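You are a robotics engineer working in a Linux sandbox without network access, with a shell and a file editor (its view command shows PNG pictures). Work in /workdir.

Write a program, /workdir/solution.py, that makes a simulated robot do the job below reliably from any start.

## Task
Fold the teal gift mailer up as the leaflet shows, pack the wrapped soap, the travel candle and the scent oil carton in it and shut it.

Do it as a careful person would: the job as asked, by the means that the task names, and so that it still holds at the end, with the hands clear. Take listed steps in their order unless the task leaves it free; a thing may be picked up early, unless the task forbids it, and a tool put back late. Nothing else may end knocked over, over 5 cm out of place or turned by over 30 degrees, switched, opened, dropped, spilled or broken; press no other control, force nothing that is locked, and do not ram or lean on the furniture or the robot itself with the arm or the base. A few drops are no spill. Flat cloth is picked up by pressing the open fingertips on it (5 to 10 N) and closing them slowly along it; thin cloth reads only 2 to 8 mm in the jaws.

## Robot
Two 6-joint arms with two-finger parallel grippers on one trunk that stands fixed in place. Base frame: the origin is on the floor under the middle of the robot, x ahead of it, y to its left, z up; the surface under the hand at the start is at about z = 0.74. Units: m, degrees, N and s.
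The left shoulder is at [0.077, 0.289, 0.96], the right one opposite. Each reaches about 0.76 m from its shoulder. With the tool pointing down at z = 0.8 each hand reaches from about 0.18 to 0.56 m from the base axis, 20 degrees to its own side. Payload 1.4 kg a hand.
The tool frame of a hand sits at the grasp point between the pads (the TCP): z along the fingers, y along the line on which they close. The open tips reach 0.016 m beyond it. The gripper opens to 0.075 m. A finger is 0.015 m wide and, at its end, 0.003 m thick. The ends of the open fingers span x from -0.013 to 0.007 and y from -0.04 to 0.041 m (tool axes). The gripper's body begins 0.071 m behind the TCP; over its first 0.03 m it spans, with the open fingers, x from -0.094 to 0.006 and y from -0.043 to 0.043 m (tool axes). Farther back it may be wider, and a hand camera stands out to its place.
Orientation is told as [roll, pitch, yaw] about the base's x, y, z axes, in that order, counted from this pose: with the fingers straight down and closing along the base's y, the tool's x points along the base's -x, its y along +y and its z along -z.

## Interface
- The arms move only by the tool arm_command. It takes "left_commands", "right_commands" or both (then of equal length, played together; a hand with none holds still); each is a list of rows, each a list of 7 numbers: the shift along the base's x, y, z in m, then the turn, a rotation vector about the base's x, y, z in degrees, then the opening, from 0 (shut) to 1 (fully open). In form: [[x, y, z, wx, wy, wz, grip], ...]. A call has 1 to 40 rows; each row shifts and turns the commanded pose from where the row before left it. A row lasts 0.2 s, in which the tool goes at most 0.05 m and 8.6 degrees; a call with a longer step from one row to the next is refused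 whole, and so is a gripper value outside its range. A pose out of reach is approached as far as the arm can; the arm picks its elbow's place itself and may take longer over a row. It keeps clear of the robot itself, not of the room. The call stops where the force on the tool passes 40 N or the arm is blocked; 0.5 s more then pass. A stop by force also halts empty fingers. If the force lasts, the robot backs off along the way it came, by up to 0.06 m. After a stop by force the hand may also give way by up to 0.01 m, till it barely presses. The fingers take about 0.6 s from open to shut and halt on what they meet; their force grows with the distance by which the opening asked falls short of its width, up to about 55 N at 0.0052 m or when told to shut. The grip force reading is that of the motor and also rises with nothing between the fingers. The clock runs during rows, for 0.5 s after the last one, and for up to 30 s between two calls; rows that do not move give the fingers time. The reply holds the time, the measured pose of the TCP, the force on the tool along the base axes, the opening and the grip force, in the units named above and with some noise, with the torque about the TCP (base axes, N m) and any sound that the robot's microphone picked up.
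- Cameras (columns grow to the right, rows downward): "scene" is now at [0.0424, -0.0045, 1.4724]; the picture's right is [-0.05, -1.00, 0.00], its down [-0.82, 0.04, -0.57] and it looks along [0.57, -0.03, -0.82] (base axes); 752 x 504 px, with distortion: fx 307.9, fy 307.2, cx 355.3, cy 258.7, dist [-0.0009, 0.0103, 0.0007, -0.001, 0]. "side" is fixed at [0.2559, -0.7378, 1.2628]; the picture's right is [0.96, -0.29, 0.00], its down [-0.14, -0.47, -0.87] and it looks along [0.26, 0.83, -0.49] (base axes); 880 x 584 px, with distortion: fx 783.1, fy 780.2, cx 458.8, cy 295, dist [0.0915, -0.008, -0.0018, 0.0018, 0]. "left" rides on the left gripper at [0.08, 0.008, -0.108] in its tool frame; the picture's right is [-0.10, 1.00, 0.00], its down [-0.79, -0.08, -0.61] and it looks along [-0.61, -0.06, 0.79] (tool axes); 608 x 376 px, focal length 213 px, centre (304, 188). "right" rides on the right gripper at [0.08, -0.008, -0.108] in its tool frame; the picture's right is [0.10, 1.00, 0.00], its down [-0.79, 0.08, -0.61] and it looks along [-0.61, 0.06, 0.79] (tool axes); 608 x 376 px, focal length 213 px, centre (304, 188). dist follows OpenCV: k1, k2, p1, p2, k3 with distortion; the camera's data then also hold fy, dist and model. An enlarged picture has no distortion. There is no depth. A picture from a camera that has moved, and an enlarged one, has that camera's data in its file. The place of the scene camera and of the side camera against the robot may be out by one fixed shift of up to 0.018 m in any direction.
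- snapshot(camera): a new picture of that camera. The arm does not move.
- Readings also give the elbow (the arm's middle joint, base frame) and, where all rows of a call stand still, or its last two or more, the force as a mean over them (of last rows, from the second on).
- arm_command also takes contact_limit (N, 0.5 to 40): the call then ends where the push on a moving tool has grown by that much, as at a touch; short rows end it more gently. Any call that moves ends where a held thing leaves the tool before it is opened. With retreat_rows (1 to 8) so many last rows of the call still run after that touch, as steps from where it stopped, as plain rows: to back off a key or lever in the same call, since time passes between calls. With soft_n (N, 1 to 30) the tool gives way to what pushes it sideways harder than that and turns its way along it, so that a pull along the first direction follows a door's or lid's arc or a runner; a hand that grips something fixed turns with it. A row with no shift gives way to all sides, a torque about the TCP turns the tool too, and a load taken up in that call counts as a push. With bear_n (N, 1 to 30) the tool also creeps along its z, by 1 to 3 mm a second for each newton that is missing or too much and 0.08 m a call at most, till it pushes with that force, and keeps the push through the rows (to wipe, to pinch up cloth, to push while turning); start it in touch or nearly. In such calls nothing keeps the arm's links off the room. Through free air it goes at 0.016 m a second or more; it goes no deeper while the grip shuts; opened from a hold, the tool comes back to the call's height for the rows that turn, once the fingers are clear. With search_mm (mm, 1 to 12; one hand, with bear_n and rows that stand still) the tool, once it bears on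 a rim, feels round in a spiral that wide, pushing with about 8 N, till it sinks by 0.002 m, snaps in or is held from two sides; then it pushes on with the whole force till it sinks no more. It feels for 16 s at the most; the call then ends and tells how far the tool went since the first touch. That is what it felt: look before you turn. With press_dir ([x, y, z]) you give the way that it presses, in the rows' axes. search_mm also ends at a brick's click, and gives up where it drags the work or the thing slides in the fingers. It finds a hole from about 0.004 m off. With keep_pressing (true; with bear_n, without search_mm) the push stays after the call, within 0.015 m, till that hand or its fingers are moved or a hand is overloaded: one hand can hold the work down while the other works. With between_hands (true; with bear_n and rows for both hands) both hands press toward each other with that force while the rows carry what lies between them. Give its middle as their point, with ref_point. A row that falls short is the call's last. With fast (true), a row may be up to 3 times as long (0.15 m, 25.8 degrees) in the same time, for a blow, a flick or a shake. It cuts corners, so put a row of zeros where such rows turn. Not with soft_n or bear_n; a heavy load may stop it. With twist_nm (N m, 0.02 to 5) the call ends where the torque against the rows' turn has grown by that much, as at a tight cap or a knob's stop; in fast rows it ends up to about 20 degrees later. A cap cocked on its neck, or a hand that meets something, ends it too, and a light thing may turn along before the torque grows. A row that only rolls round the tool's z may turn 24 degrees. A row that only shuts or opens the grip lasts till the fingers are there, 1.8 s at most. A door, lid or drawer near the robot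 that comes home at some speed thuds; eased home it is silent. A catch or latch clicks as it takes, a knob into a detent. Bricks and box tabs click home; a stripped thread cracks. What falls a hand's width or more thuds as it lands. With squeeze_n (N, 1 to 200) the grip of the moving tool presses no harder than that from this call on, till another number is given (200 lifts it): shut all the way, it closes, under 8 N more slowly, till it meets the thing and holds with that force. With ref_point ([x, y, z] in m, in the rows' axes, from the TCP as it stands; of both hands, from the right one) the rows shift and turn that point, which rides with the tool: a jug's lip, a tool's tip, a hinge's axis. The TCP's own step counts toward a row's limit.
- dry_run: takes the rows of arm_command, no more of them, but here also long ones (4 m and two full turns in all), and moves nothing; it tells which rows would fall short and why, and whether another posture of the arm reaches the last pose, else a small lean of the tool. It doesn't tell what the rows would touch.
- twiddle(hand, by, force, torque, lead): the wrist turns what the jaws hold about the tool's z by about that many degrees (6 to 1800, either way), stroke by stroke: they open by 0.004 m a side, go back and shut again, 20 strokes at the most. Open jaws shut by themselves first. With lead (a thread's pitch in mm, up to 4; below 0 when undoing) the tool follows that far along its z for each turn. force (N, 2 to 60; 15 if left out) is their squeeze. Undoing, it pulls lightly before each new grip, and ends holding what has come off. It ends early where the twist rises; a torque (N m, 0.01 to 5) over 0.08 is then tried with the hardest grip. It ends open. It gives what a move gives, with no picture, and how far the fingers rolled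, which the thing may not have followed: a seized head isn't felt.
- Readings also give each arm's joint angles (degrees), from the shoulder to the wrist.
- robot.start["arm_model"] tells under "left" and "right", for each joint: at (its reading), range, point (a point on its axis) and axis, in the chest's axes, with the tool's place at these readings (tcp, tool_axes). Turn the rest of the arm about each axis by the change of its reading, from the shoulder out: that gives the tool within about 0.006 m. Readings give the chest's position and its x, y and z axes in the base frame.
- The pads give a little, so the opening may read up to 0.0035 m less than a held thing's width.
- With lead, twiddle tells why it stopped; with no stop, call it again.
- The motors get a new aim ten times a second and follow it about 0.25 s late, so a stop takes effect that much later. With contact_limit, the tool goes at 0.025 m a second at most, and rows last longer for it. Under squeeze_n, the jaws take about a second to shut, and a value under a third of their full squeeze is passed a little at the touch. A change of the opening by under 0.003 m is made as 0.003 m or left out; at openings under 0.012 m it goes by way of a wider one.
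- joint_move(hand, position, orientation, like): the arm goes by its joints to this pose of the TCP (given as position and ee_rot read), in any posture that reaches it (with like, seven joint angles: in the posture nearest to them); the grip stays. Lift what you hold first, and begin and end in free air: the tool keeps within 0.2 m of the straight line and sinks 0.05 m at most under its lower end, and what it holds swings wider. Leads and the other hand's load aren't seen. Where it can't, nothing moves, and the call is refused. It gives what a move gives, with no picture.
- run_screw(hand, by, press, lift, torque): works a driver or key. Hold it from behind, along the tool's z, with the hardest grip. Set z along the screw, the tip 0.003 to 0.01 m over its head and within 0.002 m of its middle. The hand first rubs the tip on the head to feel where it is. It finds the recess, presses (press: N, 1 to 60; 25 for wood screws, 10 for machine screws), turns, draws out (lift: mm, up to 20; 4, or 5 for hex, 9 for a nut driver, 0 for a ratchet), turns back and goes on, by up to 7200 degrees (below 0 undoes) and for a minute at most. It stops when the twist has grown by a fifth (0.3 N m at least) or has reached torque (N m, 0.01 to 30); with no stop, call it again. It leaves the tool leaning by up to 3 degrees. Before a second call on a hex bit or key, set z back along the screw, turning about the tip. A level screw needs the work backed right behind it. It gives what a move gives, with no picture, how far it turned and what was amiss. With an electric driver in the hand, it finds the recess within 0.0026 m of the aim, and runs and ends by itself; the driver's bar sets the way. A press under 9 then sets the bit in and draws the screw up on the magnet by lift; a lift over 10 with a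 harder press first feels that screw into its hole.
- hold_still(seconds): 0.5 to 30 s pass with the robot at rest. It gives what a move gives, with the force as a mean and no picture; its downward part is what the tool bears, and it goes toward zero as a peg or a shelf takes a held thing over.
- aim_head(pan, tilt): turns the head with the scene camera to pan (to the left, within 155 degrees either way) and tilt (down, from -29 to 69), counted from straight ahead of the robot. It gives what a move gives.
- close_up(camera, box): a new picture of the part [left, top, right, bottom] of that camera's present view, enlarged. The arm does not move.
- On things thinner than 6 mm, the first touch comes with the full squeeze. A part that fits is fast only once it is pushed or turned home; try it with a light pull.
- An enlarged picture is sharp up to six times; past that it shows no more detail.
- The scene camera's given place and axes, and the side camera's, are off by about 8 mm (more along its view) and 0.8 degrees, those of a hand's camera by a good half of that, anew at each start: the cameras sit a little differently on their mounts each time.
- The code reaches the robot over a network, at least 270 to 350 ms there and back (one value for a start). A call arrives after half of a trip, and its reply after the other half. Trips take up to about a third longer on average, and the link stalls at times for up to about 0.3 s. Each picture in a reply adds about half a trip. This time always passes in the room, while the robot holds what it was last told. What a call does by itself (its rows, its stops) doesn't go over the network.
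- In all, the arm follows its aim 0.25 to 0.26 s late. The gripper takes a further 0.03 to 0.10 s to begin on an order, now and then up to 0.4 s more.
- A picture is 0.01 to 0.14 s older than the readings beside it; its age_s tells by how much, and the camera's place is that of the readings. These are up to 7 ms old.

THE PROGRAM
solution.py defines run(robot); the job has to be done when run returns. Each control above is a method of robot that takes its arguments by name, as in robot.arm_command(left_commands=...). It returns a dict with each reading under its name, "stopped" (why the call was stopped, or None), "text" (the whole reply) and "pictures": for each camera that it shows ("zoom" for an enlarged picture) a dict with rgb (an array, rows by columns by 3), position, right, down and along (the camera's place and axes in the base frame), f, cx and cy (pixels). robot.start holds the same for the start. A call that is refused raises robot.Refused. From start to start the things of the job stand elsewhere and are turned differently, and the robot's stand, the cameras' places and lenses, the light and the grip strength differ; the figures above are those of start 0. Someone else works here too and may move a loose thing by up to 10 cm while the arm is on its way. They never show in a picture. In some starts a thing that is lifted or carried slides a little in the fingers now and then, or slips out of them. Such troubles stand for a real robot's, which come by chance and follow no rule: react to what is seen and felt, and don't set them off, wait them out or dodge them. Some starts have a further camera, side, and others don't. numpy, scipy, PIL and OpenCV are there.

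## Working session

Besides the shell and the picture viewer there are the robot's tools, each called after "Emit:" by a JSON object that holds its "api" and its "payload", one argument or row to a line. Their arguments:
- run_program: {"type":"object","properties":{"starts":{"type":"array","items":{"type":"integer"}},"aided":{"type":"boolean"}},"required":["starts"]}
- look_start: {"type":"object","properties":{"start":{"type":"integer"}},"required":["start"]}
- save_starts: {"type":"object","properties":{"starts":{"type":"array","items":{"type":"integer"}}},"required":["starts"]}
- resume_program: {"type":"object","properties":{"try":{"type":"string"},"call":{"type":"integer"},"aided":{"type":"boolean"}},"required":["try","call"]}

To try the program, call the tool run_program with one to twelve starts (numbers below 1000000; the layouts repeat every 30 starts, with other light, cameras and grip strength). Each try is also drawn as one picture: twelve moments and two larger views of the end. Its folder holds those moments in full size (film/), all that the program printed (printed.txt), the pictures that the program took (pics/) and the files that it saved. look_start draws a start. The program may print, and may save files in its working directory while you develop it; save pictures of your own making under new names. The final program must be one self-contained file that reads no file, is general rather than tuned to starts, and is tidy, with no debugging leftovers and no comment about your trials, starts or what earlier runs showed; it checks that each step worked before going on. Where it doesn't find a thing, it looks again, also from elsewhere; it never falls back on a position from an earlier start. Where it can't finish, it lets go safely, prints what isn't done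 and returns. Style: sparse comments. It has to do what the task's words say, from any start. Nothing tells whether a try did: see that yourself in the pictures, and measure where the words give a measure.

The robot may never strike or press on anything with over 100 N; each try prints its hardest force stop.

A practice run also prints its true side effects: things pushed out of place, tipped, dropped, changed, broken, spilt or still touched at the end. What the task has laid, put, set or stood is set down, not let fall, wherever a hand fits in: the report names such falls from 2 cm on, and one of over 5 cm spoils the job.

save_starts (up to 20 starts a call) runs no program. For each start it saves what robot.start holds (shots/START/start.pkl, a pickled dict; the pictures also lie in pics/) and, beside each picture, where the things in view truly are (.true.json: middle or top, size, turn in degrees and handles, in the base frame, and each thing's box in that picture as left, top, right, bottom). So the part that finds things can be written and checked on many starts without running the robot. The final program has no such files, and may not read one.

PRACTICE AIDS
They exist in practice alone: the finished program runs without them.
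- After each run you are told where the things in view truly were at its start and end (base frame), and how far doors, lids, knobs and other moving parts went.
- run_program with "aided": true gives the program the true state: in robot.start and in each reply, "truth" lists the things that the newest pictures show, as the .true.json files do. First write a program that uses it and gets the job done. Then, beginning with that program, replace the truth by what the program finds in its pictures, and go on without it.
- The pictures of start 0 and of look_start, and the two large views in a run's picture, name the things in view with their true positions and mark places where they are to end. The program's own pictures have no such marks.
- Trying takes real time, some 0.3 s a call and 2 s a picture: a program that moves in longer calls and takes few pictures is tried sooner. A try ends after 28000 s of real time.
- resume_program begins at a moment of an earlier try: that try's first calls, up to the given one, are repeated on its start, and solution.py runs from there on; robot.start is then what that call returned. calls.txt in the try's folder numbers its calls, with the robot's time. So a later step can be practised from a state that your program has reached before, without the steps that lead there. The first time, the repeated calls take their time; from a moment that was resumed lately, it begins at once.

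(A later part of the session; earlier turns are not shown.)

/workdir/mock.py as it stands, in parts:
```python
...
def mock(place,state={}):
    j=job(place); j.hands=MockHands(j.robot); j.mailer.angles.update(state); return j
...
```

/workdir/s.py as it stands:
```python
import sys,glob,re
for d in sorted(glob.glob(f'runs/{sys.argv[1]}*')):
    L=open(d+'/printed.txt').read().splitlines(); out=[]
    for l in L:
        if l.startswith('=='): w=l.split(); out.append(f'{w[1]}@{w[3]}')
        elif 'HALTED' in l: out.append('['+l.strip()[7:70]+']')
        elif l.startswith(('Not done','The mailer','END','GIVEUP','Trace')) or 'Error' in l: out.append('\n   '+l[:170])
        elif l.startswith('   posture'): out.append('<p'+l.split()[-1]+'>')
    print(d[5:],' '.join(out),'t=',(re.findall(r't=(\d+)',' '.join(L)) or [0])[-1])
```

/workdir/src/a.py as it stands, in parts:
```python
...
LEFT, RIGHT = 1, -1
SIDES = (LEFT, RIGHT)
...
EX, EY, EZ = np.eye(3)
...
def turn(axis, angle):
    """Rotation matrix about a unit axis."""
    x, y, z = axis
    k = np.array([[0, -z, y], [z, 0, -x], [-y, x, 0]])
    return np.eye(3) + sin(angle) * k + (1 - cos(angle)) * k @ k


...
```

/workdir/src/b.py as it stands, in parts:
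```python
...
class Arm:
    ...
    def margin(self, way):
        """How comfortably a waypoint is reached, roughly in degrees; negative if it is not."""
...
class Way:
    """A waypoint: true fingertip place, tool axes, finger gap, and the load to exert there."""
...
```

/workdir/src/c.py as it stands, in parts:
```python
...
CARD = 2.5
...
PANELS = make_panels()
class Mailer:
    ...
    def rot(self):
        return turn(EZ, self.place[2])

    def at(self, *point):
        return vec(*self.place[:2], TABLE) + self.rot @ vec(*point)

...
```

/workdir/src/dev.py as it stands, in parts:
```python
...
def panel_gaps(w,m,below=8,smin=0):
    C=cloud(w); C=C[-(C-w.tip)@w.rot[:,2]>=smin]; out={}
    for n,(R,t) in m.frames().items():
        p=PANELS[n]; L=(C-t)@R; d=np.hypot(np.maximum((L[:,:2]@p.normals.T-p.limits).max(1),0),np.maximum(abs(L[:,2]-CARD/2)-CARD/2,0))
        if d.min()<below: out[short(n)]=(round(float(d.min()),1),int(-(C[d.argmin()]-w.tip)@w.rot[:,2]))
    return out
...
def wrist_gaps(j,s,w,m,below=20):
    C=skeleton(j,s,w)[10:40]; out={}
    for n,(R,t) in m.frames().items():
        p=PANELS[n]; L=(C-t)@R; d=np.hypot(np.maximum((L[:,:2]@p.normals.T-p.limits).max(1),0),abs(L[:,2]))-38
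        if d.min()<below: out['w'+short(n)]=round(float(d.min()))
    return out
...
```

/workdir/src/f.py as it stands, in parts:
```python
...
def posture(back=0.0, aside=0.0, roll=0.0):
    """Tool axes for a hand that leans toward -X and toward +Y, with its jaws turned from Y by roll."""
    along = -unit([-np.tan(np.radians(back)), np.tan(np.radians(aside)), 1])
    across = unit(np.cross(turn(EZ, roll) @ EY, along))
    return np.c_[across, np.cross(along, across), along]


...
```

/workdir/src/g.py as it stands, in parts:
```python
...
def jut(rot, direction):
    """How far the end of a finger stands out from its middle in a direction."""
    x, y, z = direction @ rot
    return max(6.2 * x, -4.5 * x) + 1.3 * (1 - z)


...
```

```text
truly, parts that move: teal gift mailer front wall turns from 90 (shut) to 0 (open) degrees: 0 at the start, 0 to 151.9 on the way, 89.2 at the end; teal gift mailer left front ear turns from 90 (shut) to 0 (open) degrees: -0 at the start, -45.7 to 152.6 on the way, 89.5 at the end; teal gift mailer right front ear turns from 90 (shut) to 0 (open) degrees: -0 at the start, -45.7 to 170.3 on the way, 89.5 at the end; teal gift mailer left outer wall turns from 90 (shut) to 0 (open) degrees: -0 at the start, -0.4 to 90.5 on the way, 89.5 at the end; teal gift mailer right outer wall turns from 90 (shut) to 0 (open) degrees: -0 at the start, -0.1 to 90.5 on the way, 89.5 at the end; teal gift mailer back wall turns from 90 (shut) to 0 (open) degrees: -0 at the start, -0 to 149.6 on the way, 91.3 at the end; teal gift mailer left wall top turns from 90 (shut) to 0 (open) degrees: -0 at the start, -0 to 98.2 on the way, 92.7 at the end; teal gift mailer right wall top turns from 90 (shut) to 0 (open) degrees: 0 at the start, 0 to 96.2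 on the way, 83.1 at the end
t=824
  landed -3.5 l:[-11.  86.  63.] F[ 1.1 -0.7 -2. ] | back=89 lid=-8 tuck=55 |  
  landed -2.0 l:[-13.  88.  63.] F[ 1.2 -0.4 -1.8] |  |  
  landed -1.4 l:[-12.  89.  62.] F[ 1.1  0.  -1.5] |  |  
  bearing l:[-11.  89.  63.] F[ -0.1   1.  -15.6] |  |  
  peak r:[ 66. -47. 106.] F[ 1.  -1.1  0.4] l:[-12.  90.  63.] F[  0.1   0.6 -16.3] | back=86 lid=-16 Lto=91 Lin=89 Rwi=172 | [412. 104.   2.] 
  look 392 [422.  113.9   2.2] 0.44/147 Lwi=12 Rwi=87 | off [10.   9.9  0.2] back 86!=89 lid -4!=-8 Lfrea 100!=90 Lbaea 5!=90 Lou 49!=90 Lto 63!=90 Lin 40!=89 Lwi 12!=8
== fold_wing1 call 392 t=879
  landed 2.3 r:[ -8. -88.  64.] F[ 1.   1.3 -2.1] | back=89 lid=-8 Lto=90 Rwi=95 |  
  landed 1.5 r:[ -9. -89.  64.] F[ 0.9  1.  -1.8] |  |  
  bearing r:[ -7. -88.  66.] F[ -0.2  -0.2 -16.5] |  |  
  peak l:[ 68.  49. 106.] F[ 1.9 -0.1 -0.9] r:[ -7. -88.  66.] F[ -0.1  -0.1 -16.8] | lid=-17 Lwi=172 Rto=83 Rin=96 | [412. 103.   2.] 
  look 417 [421.5 114.    2.5] 0.42/148 Lwi=93 Rwi=94 | off [ 9.5 11.   0.5] back 86!=89 lid -4!=-8 Lfrea 100!=90 Lbaea 5!=90 Lou 49!=90 Lto 63!=90 Lin 40!=89
== tuck_in1 call 417 t=923
  landed -2.4 l:[-11.  88.  62.] F[ 1.4 -1.  -3. ] | lid=-8 Lwi=95 |  
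  landed -1.6 l:[-13.  88.  62.] F[ 1.7 -0.8 -3.3] |  |  
  bearing l:[-11.  88.  62.] F[ -0.2   0.8 -16.3] | Lto=92 |  
  (74, 4, 6) r:[-3. -3. 74.] F[-3.9  0.4 -4.9] | back=91 lid=68 tuck=103 Lto=94 Lin=86 | [421. 107.   7.] 
  (78, -5, 7) r:[-8. -7. 64.] F[-3.6 -0.5 -3.8] | lid=90 tuck=89 | [421. 107.   7.] 
  (85, -6, 8) r:[-7. -7. 64.] F[-2.9 -0.  -6.1] |  | [421. 107.   7.] 
  (90, -6, 10) r:[-7. -6. 65.] F[-2.1  0.5 -9.2] |  | [421. 107.   7.] 
  look 455 [430.9 117.5   7.4] 0.23/57 lid=42 tuck=88 | off [ 9.9 10.5  0.4] back 86!=91 lid 42!=91 Lfrea 100!=90 Lbaea 5!=90 Lou 49!=90 Lto 63!=93 Lin 40!=86
  look 457 [430.9 117.5   7.3] 0.24/57  | off [ 9.9 10.5  0.3] back 86!=91 lid 45!=91 Lfrea 100!=90 Lbaea 5!=90 Lou 49!=90 Lto 63!=93 Lin 40!=86
  look 459 [390.4 115.3 -44. ] 0.03/9 lid=57 tuck=66 | off [-30.6   8.3 -51. ] back 86!=91 lid 57!=91 tuck 66!=88 Lfrea 100!=90 Lbaea 5!=90 Lou 49!=90 Lto 63!=93 Lin 40!=86
  look 461 [430.9 117.5   7.4] 0.23/61 lid=42 tuck=88 | off [ 9.9 10.5  0.4] back 86!=91 lid 42!=91 Lfrea 100!=90 Lbaea 5!=90 Lou 49!=90 Lto 63!=93 Lin 40!=86
Not done: the mailer is not shut (the mailer is not to be seen).
== end call 464 t=990
END front=89 back=91 lid=91 tuck=88 Lfrea=90 Lbaea=90 Lou=90 Lto=93 Lin=86 Lwi=95 Rfrea=90 Rbaea=90 Rou=90 Rto=83 Rin=96 Rwi=95

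start 14: the program ran to its end; ended at 1062 s after 460 calls; force stops 1, the hardest at 40 N; side effects: none; picture: runs/062_start14/film.png
truly, at the start (base frame, m): teal gift mailer middle [0.284, 0.31, 0.741], turned -82.0 degrees; wrapped soap middle [0.442, -0.076, 0.759], turned 136.0 degrees; teal gift mailer inside top [0.287, 0.31, 0.743], turned -82.0 degrees; travel candle middle [0.374, -0.135, 0.761], turned 133.0 degrees; scent oil carton middle [0.317, -0.198, 0.761], turned 128.0 degrees; teal gift mailer right outer wall middle [0.3, 0.19, 0.741], turned to -0.0 degrees (shut 90.0, open 0.0); teal gift mailer right back ear middle [0.379, 0.208, 0.741], turned to 0.0 degrees (shut 90.0, open 0.0); teal gift mailer right wall top middle [0.304, 0.159, 0.741], turned to 0.0 degrees (shut 90.0, open 0.0); gift goods board middle [0.377, -0.138, 0.744], turned 133.0 degrees; teal gift mailer right inner wall middle [0.309, 0.129, 0.741], turned to 0.0 degrees (shut 90.0, open 0.0); teal gift mailer back wall middle [0.364, 0.321, 0.741], turned to -0.0 degrees (shut 90.0, open 0.0); teal gift mailer right front ear middle [0.22, 0.186, 0.741], turned to -0.0 degrees (shut 90.0, open 0.0); teal gift mailer right lid wing middle [0.458, 0.231, 0.741], turned to 0.0 degrees (shut 90.0, open 0.0); teal gift mailer front wall middle [0.203, 0.298, 0.741], turned to 0.0 degrees (shut 90.0, open 0.0); teal gift mailer lid middle [0.443, 0.332, 0.741], turned to -0.0 degrees (shut 90.0, open 0.0); teal gift mailer left back ear middle [0.347, 0.433, 0.741], turned to 0.0 degrees (shut 90.0, open 0.0)
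truly, at the end (base frame, m): teal gift mailer middle [0.414, 0.104, 0.741], turned -84.0 degrees; wrapped soap middle [0.44, -0.096, 0.759], turned 135.0 degrees; teal gift mailer inside top [0.418, 0.104, 0.743], turned -84.0 degrees; travel candle middle [0.37, -0.153, 0.761], turned 132.0 degrees; scent oil carton middle [0.311, -0.215, 0.761], turned 127.0 degrees; teal gift mailer left inner wall middle [0.4, 0.242, 0.816], turned to 8.2 degrees (shut 90.0, open 0.0); teal gift mailer left wall top middle [0.401, 0.233, 0.787], turned to 15.9 degrees (shut 90.0, open 0.0); teal gift mailer left outer wall middle [0.403, 0.214, 0.763], turned to 50.2 degrees (shut 90.0, open 0.0); teal gift mailer left front ear middle [0.374, 0.191, 0.768], turned to 86.8 degrees (shut 90.0, open 0.0); teal gift mailer left lid wing middle [0.444, 0.188, 0.851], turned to 93.8 degrees (shut 90.0, open 0.0); teal gift mailer left back ear middle [0.436, 0.196, 0.768], turned to 91.6 degrees (shut 90.0, open 0.0); gift goods board middle [0.373, -0.156, 0.744], turned 132.0 degrees; teal gift mailer front wall middle [0.36, 0.098, 0.769], turned to 88.9 degrees (shut 90.0, open 0.0); teal gift mailer tuck flap middle [0.477, 0.111, 0.925], turned to -0.5 degrees (shut 90.0, open 0.0); teal gift mailer lid middle [0.472, 0.11, 0.849], turned to -1.0 degrees (shut 90.0, open 0.0); teal gift mailer back wall middle [0.469, 0.11, 0.769], turned to 88.0 degrees (shut 90.0, open 0.0)
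truly, parts that move: teal gift mailer right outer wall turns from 90 (shut) to 0 (open) degrees: -0 at the start, -0.1 to 90.5 on the way, 89.5 at the end; teal gift mailer right back ear turns from 90 (shut) to 0 (open) degrees: 0 at the start, -32 to 163.3 on the way, 89.5 at the end; teal gift mailer right wall top turns from 90 (shut) to 0 (open) degrees: 0 at the start, -0.7 to 91.3 on the way, 81.8 at the end; teal gift mailer right inner wall turns from 90 (shut) to 0 (open) degrees: 0 at the start, -0.4 to 107.9 on the way, 97.3 at the end; teal gift mailer back wall turns from 90 (shut) to 0 (open) degrees: -0 at the start, -0.1 to 150.2 on the way, 88 at the end; teal gift mailer right front ear turns from 90 (shut) to 0 (open) degrees: -0 at the start, -42.5 to 172 on the way, 89.5 at the end; teal gift mailer right lid wing turns from 90 (shut) to 0 (open) degrees: 0 at the start, 0 to 0 on the way, 0 at the end; teal gift mailer front wall turns from 90 (shut) to 0 (open) degrees: 0 at the start, 0 to 151.3 on the way, 88.9 at the end
-15.6] | Lfrea=98 Lbaea=99 Lto=29 Lin=3 | [410.  96.   8.] 
  down 4.8 31.2 l:[  1. 116.  33.] F[  3.7  -5.2 -15.7] | Lfrea=102 Lbaea=103 Lto=31 | [410.  96.   8.] 
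  down 7.8 31.2 l:[  1. 117.  32.] F[  3.   -4.9 -17.1] | Lfrea=104 Lbaea=105 | [411.  96.   8.] 
  down 10.5 31.2 l:[  1. 117.  30.] F[  2.4  -4.8 -18.6] | Lfrea=106 Lbaea=107 Lin=2 | [411.  96.   8.] 
  pinched 0.0 l:[  2. 101.  24.] F[ 0.8 -2.  -4. ] | Lfrea=93 Lbaea=94 Lto=21 Lin=15 | [410.  96.   8.] 
   HALTED the side wall is not in the jaws
  look 401 [425.2 113.3   7.6] 0.71/209  | off [14.2 17.3 -0.4] Lto 21!=15
== roll_side4 call 401 t=934
  rolled l:[ -7. 109.  55.] F[ 1.  -2.5 -6.7] | Lfrea=91 Lbaea=92 Lto=17 Lin=9 | [407.  88.   9.] 
  bent l:[ -7. 110.  47.] F[ 2.7 -3.7 -8.3] | Lto=18 Lin=11 | [407.  88.   9.] 
  down 1.0 31.2 l:[ -2. 114.  35.] F[  5.3  -5.4 -15.5] | Lfrea=98 Lbaea=99 Lto=31 Lin=2 | [407.  87.   9.] 
  down 4.6 31.5 l:[ -1. 115.  33.] F[  4.   -5.1 -16.3] | Lfrea=101 Lbaea=102 | [407.  87.   9.] 
  down 7.5 31.2 l:[ -0. 116.  31.] F[  3.2  -4.9 -17.8] | Lfrea=104 Lbaea=106 | [407.  87.   9.] 
  down 10.1 31.2 l:[ -0. 117.  30.] F[  2.5  -4.7 -19. ] | Lfrea=106 Lbaea=108 Lto=32 | [407.  87.   9.] 
  pinched 0.0 l:[ -0. 100.  21.] F[ 0.2 -1.8 -2.2] | Lfrea=94 Lbaea=94 Lto=24 Lin=16 | [407.  87.   9.] 
   HALTED the side wall is not in the jaws
  look 428 [422.5 105.    9.1] 0.71/204 Lin=8 | off [15.5 18.   0.1] Lto 21!=16
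== slide6 call 428 t=984
   route [422.5 105.    9.1] [428. 124.   6.] 2
  look 437 [429.2 120.1   6.4] 0.76/213 Lto=22 | off [15.2 18.1  0.4] Lto 22!=16
== roll_side5 call 437 t=1005
  ! 444 arm_command stopped in row 15 (left hand): the force on the tool passed its limit at 40 N (the readings are from after the stop); the commanded pose is now the measured one []
   HALTED stopped in row 15 (left hand): the force on the tool passed its limit at 40 N (the readings are from after the stop); the commanded pose is now the measured one
  look 449 [433.7  97.4  11.2] 0.69/197 Lfrea=78 Lto=27 Lin=2 | off [15.7 18.4  0.2] Lfrea 78!=87 Lou 48!=52 Lto 27!=16 Lin 2!=8
== slide7 call 449 t=1036
   route [433.7  97.4  11.2] [428. 124.   6.] 3
  look 458 [429.5 121.7   6. ] 0.77/215 Lfrea=88 Lou=47 Lto=25 | off [15.5 17.7  0. ] Lto 25!=16 Lin 4!=8
Not done: the mailer is not folded, not packed, not shut (a side wall does not lock).
== end call 460 t=1062
END front=89 back=88 Lfrea=87 Lbaea=92 Lou=50 Lto=16 Lin=8 Lwi=94 Rfrea=90 Rbaea=90 Rou=90 Rto=82 Rin=97

start 20: the program ran to its end; ended at 845 s after 353 calls; force stops 0; side effects: none; picture: runs/062_start20/film.png
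truly, at the start (base frame, m): teal gift mailer middle [0.504, 0.196, 0.741], turned -102.0 degrees; wrapped soap middle [0.586, -0.151, 0.759], turned 107.0 degrees; teal gift mailer inside top [0.508, 0.195, 0.743], turned -102.0 degrees; travel candle middle [0.498, -0.168, 0.761], turned 104.0 degrees; scent oil carton middle [0.417, -0.195, 0.761], turned 99.0 degrees; teal gift mailer right front ear middle [0.403, 0.101, 0.741], turned to -0.0 degrees (shut 90.0, open 0.0); teal gift mailer front wall middle [0.425, 0.213, 0.741], turned to 0.0 degrees (shut 90.0, open 0.0); teal gift mailer right outer wall middle [0.48, 0.078, 0.741], turned to -0.0 degrees (shut 90.0, open 0.0); teal gift mailer right wall top middle [0.474, 0.047, 0.741], turned to 0.0 degrees (shut 90.0, open 0.0); teal gift mailer right inner wall middle [0.468, 0.018, 0.741], turned to 0.0 degrees (shut 90.0, open 0.0); teal gift mailer left front ear middle [0.449, 0.324, 0.741], turned to -0.0 degrees (shut 90.0, open 0.0); teal gift mailer right back ear middle [0.56, 0.069, 0.741], turned to 0.0 degrees (shut 90.0, open 0.0); teal gift mailer back wall middle [0.584, 0.18, 0.741], turned to -0.0 degrees (shut 90.0, open 0.0); teal gift mailer left outer wall middle [0.529, 0.315, 0.741], turned to -0.0 degrees (shut 90.0, open 0.0); teal gift mailer left wall top middle [0.535, 0.345, 0.741], turned to 0.0 degrees (shut 90.0, open 0.0); teal gift mailer right lid wing middle [0.643, 0.064, 0.741], turned to 0.0 degrees (shut 90.0, open 0.0)
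truly, at the end (base frame, m): teal gift mailer middle [0.35, 0.052, 0.741], turned -137.0 degrees; wrapped soap middle [0.585, -0.149, 0.759], turned 106.0 degrees; teal gift mailer inside top [0.353, 0.049, 0.743], turned -137.0 degrees; travel candle middle [0.372, 0.044, 0.755], turned 44.0 degrees; scent oil carton middle [0.386, 0.091, 0.755], turned -42.0 degrees; teal gift mailer left front ear middle [0.395, 0.136, 0.768], turned to 89.5 degrees (shut 90.0, open 0.0); teal gift mailer right lid wing middle [0.31, -0.054, 0.85], turned to 0.6 degrees (shut 90.0, open 0.0); teal gift mailer front wall middle [0.313, 0.092, 0.769], turned to 89.4 degrees (shut 90.0, open 0.0); teal gift mailer left wall top middle [0.416, 0.114, 0.797], turned to 83.5 degrees (shut 90.0, open 0.0); teal gift mailer left outer wall middle [0.419, 0.116, 0.769], turned to 89.5 degrees (shut 90.0, open 0.0); teal gift mailer left inner wall middle [0.414, 0.111, 0.77], turned to 95.7 degrees (shut 90.0, open 0.0); gift goods board middle [0.499, -0.172, 0.744], turned 104.0 degrees; teal gift mailer left lid wing middle [0.457, 0.086, 0.85], turned to 7.2 degrees (shut 90.0, open 0.0); teal gift mailer right back ear middle [0.305, -0.031, 0.767], turned to 89.5 degrees (shut 90.0, open 0.0); teal gift mailer left back ear middle [0.437, 0.092, 0.767], turned to 89.5 degrees (shut 90.0, open 0.0); teal gift mailer right wall top middle [0.284, -0.009, 0.797], turned to 83.1 degrees (shut 90.0, open 0.0)
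truly, parts that move: teal gift mailer right front ear turns from 90 (shut) to 0 (open) degrees: -0 at the start, -41.4 to 165.7 on the way, 89.5 at the end; teal gift mailer front wall turns from 90 (shut) to 0 (open) degrees: 0 at the start, 0 to 150.7 on the way, 89.4 at the end; teal gift mailer right outer wall turns from 90 (shut) to 0 (open) degrees: -0 at the start, -0.1 to 90.5 on the way, 89.6 at the end; teal gift mailer right wall top turns from 90 (shut) to 0 (open) degrees: 0 at the start, -0.3 to 97.4 on the way, 83.1 at the end; teal gift mailer right inner wall turns from 90 (shut) to 0 (open) degrees: 0 at the start, 0 to 110.6 on the way, 97.1 at the end; teal gift mailer left front ear turns from 90 (shut) to 0 (open) degrees: -0 at the start, -41.4 to 153.2 on the way, 89.5 at the end; teal gift mailer right back ear turns from 90 (shut) to 0 (open) degrees: 0 at the start, -27.2 to 165.5 on the way, 89.5 at the end; teal gift mailer back wall turns from 90 (shut) to 0 (open) degrees: -0 at the start, -0 to 148.6 on the way, 91.2 at the end
.  96.   6.] 
  ! 276 arm_command None ['heard: click, click']
  tilt 9 10.5 l:[ 0. 78. 23.] F[ -0.3   7.7 -11.4] | lid=-3 Lto=83 Lin=98 | [413.  96.   6.] 
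  look 280 [424.9 121.8   2.5] 0.63/166 front=89 back=89 Lbaea=90 Lou=90 Lto=80 Lin=100 Rwi=-2 | off [15.9 12.8 -0.5] Lto 80!=83 Lin 100!=96
== slide1 call 280 t=696
   route [424.9 121.8   2.5] [444.  60.   0.] 4
  look 289 [442.5  67.8   0.2] 0.55/152 Lwi=3 | off [13.5 11.8 -0.8] Lto 80!=83 Lin 100!=96 Lwi 3!=7
  goods [  65. -225.    9.]/13 err[0. 0. 0.] [ 152. -208.    9.]/-74 err[-1.  2.  0.] [ -16. -251.    9.]/-82 err[1. 0. 0.]
== packtravelca1 call 290 t=717
  gripped 49.4 9.1 [-0.6  0.1  0.2]
  set 49.1 [21.  11.5 10.8] r:[22. 14. 15.] F[ 1.1  0.4 -2.8] | back=89 lid=-1 Lin=96 Lwi=7 |  
  look 304 [442.6  67.8   0.2] 0.55/154  | off [13.6 11.8 -0.8] Lto 80!=83 Lin 100!=96 Lwi 3!=7
  goods [16. 10.  2.]/86 err[ 1. -0. -0.] [ 152. -208.    9.]/-74 err[-1.  2.  0.] [ -16. -251.    9.]/-82 err[1. 0. 0.]
== packscentoil1 call 305 t=749
   HALTED the scent oil carton has moved
  look 313 [442.6  67.8   0.2] 0.55/153  | off [13.6 11.8 -0.8] Lto 80!=83 Lin 100!=96 Lwi 3!=7
  goods [16. 11.  2.]/86 err[ 1. -0. -0.] [ 152. -208.    9.]/-74 err[-1.  2.  0.] [ -16. -251.    9.]/-82 err[1. 0. 0.]
== packscentoil2 call 314 t=764
  gripped 23.5 8.0 [-0.4  0.7  2. ]
  set 23.5 [-7.  55.  11.7] r:[-6. 55. 15.] F[ 0.8  0.6 -2.8] |  |  
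  look 327 [442.7  67.8   0.2] 0.55/153  | off [13.7 11.8 -0.8] Lto 80!=83 Lin 100!=96 Lwi 3!=7
  goods [16. 10.  2.]/87 err[ 1. -0. -0.] [ 152. -208.    9.]/-74 err[-1.  2.  0.] [-4. 52.  2.]/3 err[ 1.  0. -0.]
== packwrappeds1 call 328 t=798
  gripped 49.7 9.4 [-0.5  1.1  2.4]
   confirm 10206.6
  set 48.3 [ 151.4 -205.7   20.1] r:[ 152. -205.   21.] F[ 0.  -0.2 -1.6] | back=91 lid=2 |  
   HALTED the mailer has moved
  look 344 [437.8  70.2  -0.3] 0.08/17 lid=36 Lwi=6 Rwi=6 | off [87.8 18.2 46.7] Lto 80!=84 Lin 100!=96 Rto 80!=83 Rwi 6!=1
  look 346 [356.2  75.4 -48. ] 0.32/90 lid=-3 tuck=9 Lwi=1 Rwi=-2 | off [ 6.2 23.4 -1. ] Lto 80!=84 Lin 100!=96 Lwi 1!=7 Rto 80!=83
  look 348 [356.2  75.4 -48.1] 0.32/92  | off [ 6.2 23.4 -1.1] Lto 80!=84 Lin 100!=96 Lwi 1!=7 Rto 80!=83
  look 350 [356.2  75.4 -48. ] 0.32/91  | off [ 6.2 23.4 -1. ] Lto 80!=84 Lin 100!=96 Lwi 1!=7 Rto 80!=83
Not done: the mailer is not packed, not shut (the mailer is not to be seen).
== end call 353 t=845
END front=89 back=91 Lfrea=90 Lbaea=90 Lou=90 Lto=84 Lin=96 Lwi=7 Rfrea=90 Rbaea=90 Rou=90 Rto=83 Rin=97
```

```bash
cd /workdir && python3 s.py 062 | cut -c1-900; grep -n "" runs/062_start0/printed.txt | sed -n 52,84p | cut -c1-165
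```

```text
062_start0 pry_front1@33 pry_front2@41 raise_back1@49 fold_front1@64 fold_back1@83 fold_ears-1@101 square_walls1@120 pry_side-1@133 roll_side-1@141 slide1@170 fold_ears1@179 fold_ears2@200 pry_side1@213 roll_side1@221 [the side wall is not in the jaws] roll_side2@248 [the side wall is not in the jaws] roll_side3@275 [the side wall is not in the jaws] slide2@302 roll_side4@311 [the side wall is not in the jaws] roll_side5@338 [the side wall is not in the jaws] 
   Not done: the mailer is not folded, not packed, not shut (a side wall does not lock). end@367 
   END front=89 back=88 Lfrea=87 Lbaea=93 Lou=52 Lto=14 Lin=14 Lwi=94 Rfrea=90 Rbaea=89 Rou=90 Rto=83 Rin=96 t= 89
062_start10 slide1@33 slide2@44 pry_front1@53 pry_front2@61 raise_back1@69 slide3@84 fold_front1@93 fold_back1@112 fold_ears-1@130 square_walls1@149 pry_side-1@162 roll_side-1@170 fold_ears1@198 fold_ears2@219 pry_side1@232 roll_side1@240 [the side wall is not in the jaws] roll_side2@263 [stopped in row 2 (left hand): the force on the tool passed its ] packtravelca1@288 packscentoil1@303 packwrappeds1@318 fold_tuck1@333 fold_wing-1@358 fold_wing1@392 tuck_in1@417 
   Not done: the mailer is not shut (the mailer is not to be seen). end@464 
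   END front=89 back=91 lid=91 tuck=88 Lfrea=90 Lbaea=90 Lou=90 Lto=93 Lin=86 Lwi=95 Rfrea=90 Rbaea=90 Rou=90 Rto=83 Rin=96 Rwi=95 t= 89
062_start14 slide1@33 pry_front1@42 pry_front2@50 raise_back1@58 fold_front1@73 fold_back1@92 fold_ears-1@111 fold_ears-2@130 square_walls1@141 pry_side-1@154 roll_side-1@162 [the mailer has moved] square_walls2@168 roll_side-2@181 [the mailer has moved] roll_side-3@187 slide2@214 fold_ears1@223 fold_ears2@244 pry_side1@257 pry_side2@265 [stopped in row 8 (left hand): the arm was blocked (forearm on s] slide3@274 pry_side3@283 [stopped in row 8 (left hand): the arm was blocked (forearm on s] slide4@294 pry_side4@303 roll_side1@311 [the side wall is not in the jaws] roll_side2@338 [the side wall is not in the jaws] slide5@365 roll_side3@374 [the side wall is not in the jaws] roll_side4@401 [the side wall is not in the jaws] slide6@428 roll_side5@437 [stopped in row 15 (left hand): the force on the tool passed its] slide7@449 
   Not done: the mailer is not folded, not packed, not shut (a side wall does not lock). end@460 
   END front=89 back=88 Lfrea=87 Lbaea=92 Lou=50 Lto=16 Lin=8 Lwi=94 Rfrea=90 Rbaea=90 Rou=90 Rto=82 Rin=97 t= 89
062_start2 slide1@33 pry_front1@42 pry_front2@50 raise_back1@58 fold_front1@73 fold_back1@92 fold_ears-1@110 square_walls1@129 pry_side-1@142 roll_side-1@150 slide2@179 fold_ears1@188 fold_ears2@209 pry_side1@222 fold_ears3@230 [the wall is not in the jaws] fold_ears4@238 roll_side1@251 [the side wall is not in the jaws] roll_side2@278 [the side wall is not in the jaws] roll_side3@305 [stopped in row 3 (left hand): the force on the tool passed its ] slide3@321 roll_side4@330 [the side wall is not in the jaws] roll_side5@357 [stopped in row 15 (left hand): the force on the tool passed its] slide4@371 
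   Not done: the mailer is not folded, not packed, not shut (a side wall does not lock). end@382 
   END front=88 back=88 Lfrea=89 Lbaea=92 Lou=49 Lto=15 Lin=9 Lwi=93 Rfrea=90 Rbaea=90 Rou=90 Rto=84 Rin=96 t= 88
062_start20 slide1@33 pry_front1@42 pry_front2@50 raise_back1@58 fold_front1@73 fold_back1@92 fold_back2@110 fold_ears-1@128 square_walls1@147 pry_side-1@160 roll_side-1@168 fold_ears1@197 fold_ears2@218 pry_side1@231 slide2@239 pry_side2@248 roll_side1@256 slide1@280 packtravelca1@290 packscentoil1@305 [the scent oil carton has moved] packscentoil2@314 packwrappeds1@328 [the mailer has moved] 
   Not done: the mailer is not packed, not shut (the mailer is not to be seen). end@353 
   END front=89 back=91 Lfrea=90 Lbaea=90 Lou=90 Lto=84 Lin=96 Lwi=7 Rfrea=90 Rbaea=90 Rou=90 Rto=83 Rin=97 t= 89
062_start6 slide1@33 pry_front1@42 pry_front2@50 raise_back1@58 fold_front1@73 fold_back1@92 fold_ears-1@110 square_walls1@129 pry_side-1@142 roll_side-1@150 [the side wall is not in the jaws] square_walls2@171 roll_side-2@184 [the side wall is not in the jaws] roll_side-3@209 
   Not done: the mailer is not folded, not packed, not shut (the mailer is not to be seen). end@251 
   END front=81 back=81 Lfrea=-28 Lbaea=-13 Lwi=12 Rfrea=87 Rbaea=87 Rou=80 Rto=31 Rin=92 t= 81
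52:  look 200 [419.2 111.1   5.5] 0.88/246 Lfrea=76 Lbaea=93 | off [11.2 20.1  0.5] 
53:== fold_ears2 call 200 t=490
54:  ear 164 l:[-38.  59.  16.] F[-1.5 -0.9  0.4] | Lfrea=153 Lbaea=93 Rto=82 Rin=98 | [406.  91.   6.] 
55:  look 213 [416.6 109.5   6.4] 0.82/247 Lfrea=88 | off [11.6 20.5  0.4] 
56:== pry_side1 call 213 t=522
57:  pinched 58.5 l:[ -9. 179.   0.] F[ -0.6   2.8 -25.2] | lid=0 Lfrea=87 Rin=97 |  
58:  rocked 54.1 l:[ -8. 174.  17.] F[ -0.1   2.1 -17.6] | back=84 lid=-10 Lto=5 Lin=28 Lwi=87 |  
59:  look 221 [412.5  94.1   6.3] 0.81/242 Lto=8 Lwi=43 | off [11.5 20.1  1.3] Lto 8!=1 Lin 4!=8
60:== roll_side1 call 221 t=541
61:   confirm 345.3
62:  rolled l:[ -0. 105.  68.] F[  3.7  -2.8 -14.3] | back=88 lid=-1 Lfrea=90 Lou=90 Lto=3 Lin=19 Lwi=44 | [399.  64.   6.] 
63:  bent l:[  1. 108.  51.] F[ 2.6 -3.7 -9.3] | Lto=6 Lin=22 | [399.  64.   6.] 
64:  down 1.0 31.2 l:[  7. 112.  39.] F[  4.7  -5.5 -15.5] | Lfrea=98 Lbaea=100 Lto=14 Lin=18 | [399.  64.   6.] 
65:  down 5.5 30.9 l:[  8. 114.  35.] F[  2.5  -5.1 -15.5] | Lfrea=104 Lbaea=106 | [399.  64.   6.] 
66:  down 8.9 31.2 l:[  8. 116.  31.] F[  1.3  -4.9 -16.1] | Lfrea=106 Lbaea=107 Lto=15 | [399.  64.   6.] 
67:  down 11.5 31.2 l:[  8. 116.  30.] F[  0.7  -4.7 -17.2] | Lto=16 Lin=17 | [399.  63.   6.] 
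68:  pinched 0.0 l:[  5. 101.  23.] F[-0.7 -1.7 -1.6] | Lfrea=94 Lbaea=96 Lto=10 Lin=26 | [399.  63.   6.] 
69:   HALTED the side wall is not in the jaws
70:  look 248 [411.7  84.    6.7] 0.86/249 Lou=49 Lto=14 Lin=14 Lwi=90 | off [12.7 20.   0.7] Lou 49!=52 Lto 14!=5 Lin 14!=19
71:== roll_side2 call 248 t=594
72:  rolled l:[ -4. 108.  68.] F[  4.4  -3.  -15.5] | Lfrea=91 Lbaea=93 Lto=7 Lin=15 Lwi=91 | [398.  57.   7.] 
73:  bent l:[ -6. 113.  48.] F[ 2.8 -4.  -9.1] | Lto=9 Lin=19 | [398.  57.   7.] 
74:  down 1.0 31.5 l:[ -2. 117.  37.] F[  5.5  -5.5 -16.4] | Lfrea=102 Lbaea=103 Lto=18 Lin=14 | [398.  57.   7.] 
75:  down 5.0 31.2 l:[ -0. 117.  34.] F[  3.9  -5.2 -17.5] | Lfrea=106 Lbaea=108 | [398.  57.   7.] 
76:  down 8.3 31.2 l:[ -0. 119.  30.] F[  2.2  -4.9 -17.1] | Lto=20 Lin=14 | [398.  57.   7.] 
77:  down 10.6 31.2 l:[ -0. 119.  29.] F[  1.9  -4.7 -18.6] | Lto=22 Lin=11 | [398.  57.   7.] 
78:  pinched 0.0 l:[ -1. 104.  23.] F[ 0.7 -2.  -4. ] | Lfrea=94 Lbaea=95 Lto=14 Lin=24 | [398.  57.   7.] 
79:   HALTED the side wall is not in the jaws
80:  look 275 [410.5  76.9   7.5] 0.80/243 Lto=17 | off [12.5 19.9  0.5] Lto 17!=9 Lin 15!=19
81:== roll_side3 call 275 t=646
82:  rolled l:[ -6. 113.  55.] F[ 0.6 -2.9 -6.6] | Lfrea=92 Lbaea=93 Lto=12 Lin=15 Lwi=92 | [398.  50.   7.] 
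83:  bent l:[ -5. 112.  49.] F[ 2.4 -3.7 -8.7] | Lfrea=91 Lin=16 | [398.  50.   7.] 
84:  down 1.0 31.2 l:[  0. 116.  37.] F[  4.6  -5.5 -15.5] | Lfrea=100 Lbaea=101 Lto=22 Lin=10 | [398.  50.   7.] 
```

```bash
cd /workdir
f(){ awk "/^== $2 /,/^== $3 /" runs/062_start$1/printed.txt | cut -c1-${4:-150}; }; echo S10; f 10 pry_side1 packtravelca1; echo S6;  f 6 square_walls1 roll_side-3
```

```text
S10
== pry_side1 call 232 t=563
  pinched 64.1 l:[-19. 181.   0.] F[ -0.5   2.4 -27.1] | Lfrea=87 Rin=98 |  
  rocked 56.9 l:[-15. 175.  21.] F[  0.2   3.4 -20.6] | lid=-0 Lto=4 Lin=31 |  
  look 240 [425.7 120.    0.7] 0.72/207 Lto=3 Lin=10 | off [ 9.7 10.   0.7] 
== roll_side1 call 240 t=583
  rolled l:[-1. 87. 57.] F[ 0.6  0.5 -5.1] | Lfrea=90 Lou=90 Lto=82 Lin=33 | [416. 102.   0.] 
  bent l:[ 2. 80. 46.] F[ 0.3  0.9 -2.4] | Lbaea=89 Lou=88 Lto=98 Lin=32 | [416. 102.   0.] 
  down 1.0 33.5 l:[ 4. 72. 27.] F[ 1.3  0.9 -3.9] | Lin=47 | [416. 102.   0.] 
  down 2.5 31.7 l:[ 4. 72. 24.] F[-0.2  1.  -3. ] | Lin=51 | [416. 102.   0.] 
  pinched 17.3 l:[ 4. 80. 24.] F[ 0.3  1.7 -1.1] | Lou=89 Lto=82 Lin=85 | [416. 102.   0.] 
   HALTED the side wall is not in the jaws
  look 263 [424.7 112.1   0.8] 0.72/213 back=86 Lfrea=100 Lbaea=5 Lou=49 Lto=63 Lin=40 Lwi=7 | off [ 8.7 10.1  0.8] lid 2!=-1 Lfrea 100!=87 Lbaea 5!=8
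== roll_side2 call 263 t=630
  bent l:[ 3. 80. 45.] F[-0.9 -1.3 -2.4] | Lfrea=89 Lou=82 Lto=58 Lin=73 Lwi=6 | [416.  97.   0.] 
  ! 271 arm_command stopped in row 3 (left hand): the held thing left the tool; the commanded pose is now the measured one []
  down 1.0 31.7 l:[-1. 75. 22.] F[ 0.6  0.6 -1.6] | Lou=88 Lto=84 Lin=68 Rto=82 | [418.  96.  -1.] 
  pinched 8.6 l:[-0. 86. 21.] F[ 0.5  0.5 -1.5] | Lou=90 Lto=72 Lin=108 | [418.  96.  -1.] 
  tilt 0 8.6 l:[-1. 83. 22.] F[  0.3   0.8 -16.6] | Lto=74 Lin=106 Lwi=8 | [417.  95.   0.] 
  ! 281 arm_command None ['heard: click, click']
  tilt 9 11.2 l:[-2. 82. 22.] F[  0.    7.2 -12.8] | Lfrea=90 Lto=82 Lin=99 | [417.  95.   0.] 
  ! 283 arm_command stopped in row 2 (left hand): the force on the tool passed its limit at 40 N (the readings are from after the stop); the commanded
   HALTED stopped in row 2 (left hand): the force on the tool passed its limit at 40 N (the readings are from after the stop); the commanded pose is n
  look 287 [419.7 112.7   2. ] 0.45/132 Lwi=10 Rwi=2 | off [ 9.7 10.7  0. ] lid 5!=-0 Lfrea 100!=90 Lbaea 5!=90 Lou 49!=90 Lto 63!=82 Lin 40!=97
  goods [ -48. -355.    9.]/-73 err[ 1. -3.  0.] [ -27. -442.    9.]/20 err[-0. -3.  0.] [ -80. -275.    9.]/12 err[ 0. -2.  0.]
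== packtravelca1 call 288 t=686
S6
== square_walls1 call 129 t=318
  look 142 [393.5 280.5  19.1] 0.85/284 front=82 back=83 lid=6 | off [-9.5 18.5  0.1] back 83!=86 lid 6!=1 Lin 7!=0
== pry_side-1 call 142 t=361
  pinched 58.4 r:[ -13. -178.   -3.] F[ -1.4  -3.  -24.9] | front=83 back=86 Rfrea=86 Rbaea=88 |  
  rocked 54.4 r:[  -6. -172.   22.] F[ -0.8  -2.4 -19.7] | Rto=4 Rin=30 |  
  look 150 [391.9 276.3  18. ] 0.87/293 Rin=5 | off [-10.1  18.3   0. ] Lin 7!=0
== roll_side-1 call 150 t=389
  rolled r:[ -20. -103.   24.] F[-0.2 -0.1  0.7] | Rfrea=89 Rto=-2 Rin=8 | [402. 258.  18.] 
  bent r:[ -9. -93.  27.] F[-0.4 -0.   0.8] |  | [402. 258.  18.] 
  down 1.0 32.8 r:[ -3. -82.  12.] F[-0.2 -0.   0.7] |  | [402. 258.  18.] 
  pinched 2.3 r:[ -5. -91.   8.] F[-1.1 -0.7  1.9] | Rfrea=91 | [402. 258.  18.] 
   HALTED the side wall is not in the jaws
  look 171 [392.2 276.2  18. ] 0.86/291  | off [-9.8 18.2 -0. ] lid 5!=1 Lin 7!=0
== square_walls2 call 171 t=434
  look 184 [392.1 276.7  18.2] 0.85/288 Rto=8 Rin=3 | off [-9.9 17.7  0.2] Lin 8!=0
== roll_side-2 call 184 t=476
  rolled r:[ -9. -93.  39.] F[-0.3 -0.6 -1.2] | front=93 Rfrea=48 Rto=0 | [402. 259.  18.] 
  bent r:[ -3. -90.  35.] F[-0.4  0.  -0.3] | Rfrea=55 | [402. 259.  18.] 
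  down 1.0 33.0 r:[  8. -80.  26.] F[-0.7  0.2 -0.9] | Rfrea=65 | [402. 259.  18.] 
  down 2.3 33.0 r:[  9. -78.  25.] F[-1.4 -0.1 -1.7] |  | [402. 259.  18.] 
  down 3.4 33.0 r:[  9. -79.  24.] F[-1.6 -0.2 -2.4] | Rfrea=60 | [402. 259.  18.] 
  pinched 2.1 r:[  5. -89.  18.] F[-1.5 -0.2  0.5] | front=88 Rfrea=51 Rbaea=89 | [402. 259.  18.] 
   HALTED the side wall is not in the jaws
  look 209 [392.  276.5  18.2] 0.83/279 front=77 Rto=5 | off [-10.   17.5   0.2] back 83!=86 lid 5!=1 Lin 6!=0 Rfrea 89!=71
== roll_side-3 call 209 t=526
```

```bash
cd /workdir && ls runs | tail -3 && cat > t13.py <<'E'
from mock import *
st={'front':86,'back':87,'lid':1,**{(e,s):88 for s in SIDES for e in('front ear','back ear')},('wing',1):8}
def rocked(m,side,x,rot,angle,gap,inner=25):
    panel=PANELS['inner',side]; out,axis=m.rot@panel.outward,m.rot@panel.axis
    pivot=m.at(x,208.8*side,CARD+jut(rot,-EZ))-60*out
    half=turn(axis,angle)@out*(gap/2+1)
    return Way(pivot+half,turn(axis,angle)@rot,gap,-inner*EZ,inner*np.cross(half,EZ))
places=((416,110,6),(425,120,0),(408,180,9),(392,276,18))
for x in(-10,-25,-35):
  for lean in(12,20,27,34,40):
    row=[]
    for p in places:
        j=mock(p,st); m=j.mailer; rot=m.rot@posture(lean)
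        row.append([round(min(j.hands.arms[s].margin(rocked(m,s,x,rot,a,60)) for a in(0,30))) for s in SIDES])
    j=mock(places[0],st); m=j.mailer; w=rocked(m,1,x,m.rot@posture(lean),30,60)
    g=panel_gaps(w,m,30,25); g={k:v for k,v in g.items() if k in('Lwi','lid','Lbaea','Lfrea','front','back')}
    print(x,lean,row,g,wrist_gaps(j,1,w,m,30))
E
python3 t13.py; grep -h "forearm" runs/062_start14/printed.txt | cut -c1-220 | head -2; awk "/^== fold_ears2 /,/^== roll_side1 /" runs/062_start14/printed.txt | cut -c1-140
```

```text
062_start2
062_start20
062_start6
-10 12 [[27, 29], [40, 23], [20, -3], [3, -20]] {'front': (21.4, 80), 'back': (6.2, 64), 'lid': (0.0, 75), 'Lfrea': (0.8, 75), 'Lbaea': (4.4, 65), 'Lwi': (0.0, 64)} {'wlid': -15, 'wtuck': -27, 'wLwi': -10}
-10 20 [[10, 29], [23, 24], [3, 19], [-12, -13]] {'front': (10.9, 79), 'back': (18.3, 65), 'lid': (4.4, 70), 'Lfrea': (1.1, 75), 'Lbaea': (7.7, 55), 'Lwi': (0.5, 81)} {'wlid': 9, 'wtuck': 0, 'wLwi': 11}
-10 27 [[-5, 17], [9, 12], [-11, 20], [-25, -6]] {'front': (4.3, 80), 'lid': (16.9, 70), 'Lfrea': (1.7, 74), 'Lbaea': (13.8, 50), 'Lwi': (14.6, 80)} {'wtuck': 25}
-10 34 [[-18, 6], [-5, 1], [-24, 10], [-36, 2]] {'front': (4.8, 80), 'Lfrea': (2.3, 80), 'Lbaea': (18.4, 45), 'Lwi': (28.4, 70)} {}
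-10 40 [[-28, -3], [-15, -6], [-34, 2], [-44, 14]] {'front': (4.5, 80), 'Lfrea': (2.6, 69), 'Lbaea': (21.0, 44)} {}
-25 12 [[20, 31], [33, 25], [13, -1], [-3, -17]] {'front': (6.7, 80), 'back': (12.8, 70), 'lid': (6.4, 70), 'Lfrea': (1.1, 75), 'Lbaea': (4.9, 60), 'Lwi': (1.0, 81)} {'wlid': -6, 'wtuck': -12, 'wLwi': -1}
-25 20 [[3, 23], [16, 17], [-4, 25], [-19, -10]] {'front': (1.4, 79), 'back': (27.8, 70), 'lid': (19.4, 70), 'Lfrea': (1.2, 70), 'Lbaea': (13.2, 55), 'Lwi': (15.4, 81)} {'wlid': 22, 'wtuck': 16, 'wLwi': 24}
-25 27 [[-12, 10], [2, 6], [-18, 14], [-31, -4]] {'front': (1.5, 80), 'Lfrea': (1.8, 70), 'Lbaea': (19.2, 50), 'Lwi': (29.4, 80)} {}
-25 34 [[-25, -1], [-11, -5], [-31, 4], [-40, 15]] {'front': (2.2, 79), 'Lfrea': (2.3, 69), 'Lbaea': (24.2, 45)} {}
-25 40 [[-35, -9], [-22, -12], [-40, -4], [-47, 9]] {'front': (1.9, 75), 'Lfrea': (3.1, 69), 'Lbaea': (28.8, 50)} {}
-35 12 [[15, 33], [29, 27], [8, 8], [-8, -16]] {'front': (1.6, 75), 'back': (19.5, 70), 'lid': (16.3, 70), 'Lfrea': (0.6, 70), 'Lbaea': (8.0, 60), 'Lwi': (10.8, 81)} {'wlid': 3, 'wtuck': -1, 'wLwi': 8}
-35 20 [[-2, 18], [12, 13], [-8, 21], [-23, -9]] {'front': (1.8, 75), 'lid': (29.4, 70), 'Lfrea': (1.4, 70), 'Lbaea': (17.4, 55), 'Lwi': (25.3, 81)} {'wtuck': 26}
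-35 27 [[-16, 6], [-3, 1], [-22, 10], [-33, -2]] {'front': (1.2, 74), 'Lfrea': (2.1, 70), 'Lbaea': (23.1, 50)} {}
-35 34 [[-29, -5], [-16, -9], [-35, -1], [-39, 12]] {'front': (2.4, 69), 'Lfrea': (2.6, 69), 'Lbaea': (28.7, 49)} {}
-35 40 [[-39, -13], [-26, -16], [-45, -8], [-46, 5]] {'front': (1.5, 70), 'Lfrea': (3.5, 70)} {}
  ! 270 arm_command stopped in row 8 (left hand): the arm was blocked (forearm on something outside); the commanded pose is now the measured one ['the left forearm leant on something, up to 20 N: ']
   HALTED stopped in row 8 (left hand): the arm was blocked (forearm on something outside); the commanded pose is now the measured one
== fold_ears2 call 244 t=605
  ear 164 l:[-37.  61.  17.] F[-1.5 -1.7 -0.8] | Lfrea=153 Lbaea=92 | [402. 110.   6.] 
  look 257 [408.2 119.6   4.1] 0.73/209 Lfrea=88 Lin=1 | off [14.2 17.6  0.1] lid 3!=0
== pry_side1 call 257 t=638
  pinched 61.6 l:[-11. 180.   3.] F[ -0.1   2.6 -28.1] | lid=-0 Lfrea=87 Rin=98 |  
  rocked 39.2 l:[ -9. 167.  16.] F[  0.5   3.5 -18.8] | back=85 lid=-10 Lou=-2 Lto=1 Lwi=99 |  
  look 265 [404.4 114.8   3.9] 0.74/212 Lwi=51 | off [13.4 17.8 -0.1] lid 2!=-1
== pry_side2 call 265 t=656
  pinched 61.2 l:[-10. 180.   3.] F[ -0.1   2.6 -28.3] | back=88 lid=-1 Lou=-0 Lwi=50 |  
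  ! 270 arm_command stopped in row 8 (left hand): the arm was blocked (forearm on something outside); the commanded pose is now the measured
   HALTED stopped in row 8 (left hand): the arm was blocked (forearm on something outside); the commanded pose is now the measured one
  look 274 [398.6  97.3   0.9] 0.64/172 front=60 Lfrea=91 | off [13.6 17.3 -0.1] front 60!=89 lid 4!=-1 Lfrea 91!=87
== slide3 call 274 t=677
   route [398.6  97.3   0.9] [428. 124.   6.] 3
  look 283 [427.  125.4   6.2] 0.75/212 front=88 Lfrea=88 Lto=3 | off [14.  17.4  0.2] lid 3!=-0
== pry_side3 call 283 t=697
  pinched 61.2 l:[-14. 181.   1.] F[ -0.2   2.6 -27.5] | back=89 lid=-0 Lto=0 |  
  ! 288 arm_command stopped in row 8 (left hand): the arm was blocked (forearm on something outside); the commanded pose is now the measured
   HALTED stopped in row 8 (left hand): the arm was blocked (forearm on something outside); the commanded pose is now the measured one
  look 292 [423.7 129.6   2.6] 0.24/65 back=82 tuck=12 Lfrea=125 Lbaea=114 Lou=12 Lto=30 Lin=46 Lwi=104 | off [12.7 47.6 -0.4] lid 5!=-0 tuc
  look 294 [424.3  99.2   2.5] 0.76/215 back=86 tuck=-1 Lfrea=88 Lbaea=92 Lou=-1 Lto=1 Lin=0 Lwi=51 | off [13.3 17.2 -0.5] lid 4!=-0
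== slide4 call 294 t=717
   route [424.3  99.2   2.5] [428. 124.   6.] 3
  look 303 [427.9 119.8   5.6] 0.75/213 Lto=4 | off [13.9 17.8 -0.4] lid 4!=-0 Lto 4!=-0
== pry_side4 call 303 t=741
  pinched 59.2 l:[-15. 182.   2.] F[ -0.4   2.5 -27.2] |  |  
  rocked 57.0 l:[-11. 174.  22.] F[  0.4   3.1 -20.1] | lid=-2 Lto=4 Lin=30 Lwi=120 |  
  look 311 [427.  117.3   6. ] 0.75/213 Lin=9 Lwi=63 | off [14.  17.3  0. ] back 85!=88 lid 3!=-1
== roll_side1 call 311 t=760
```

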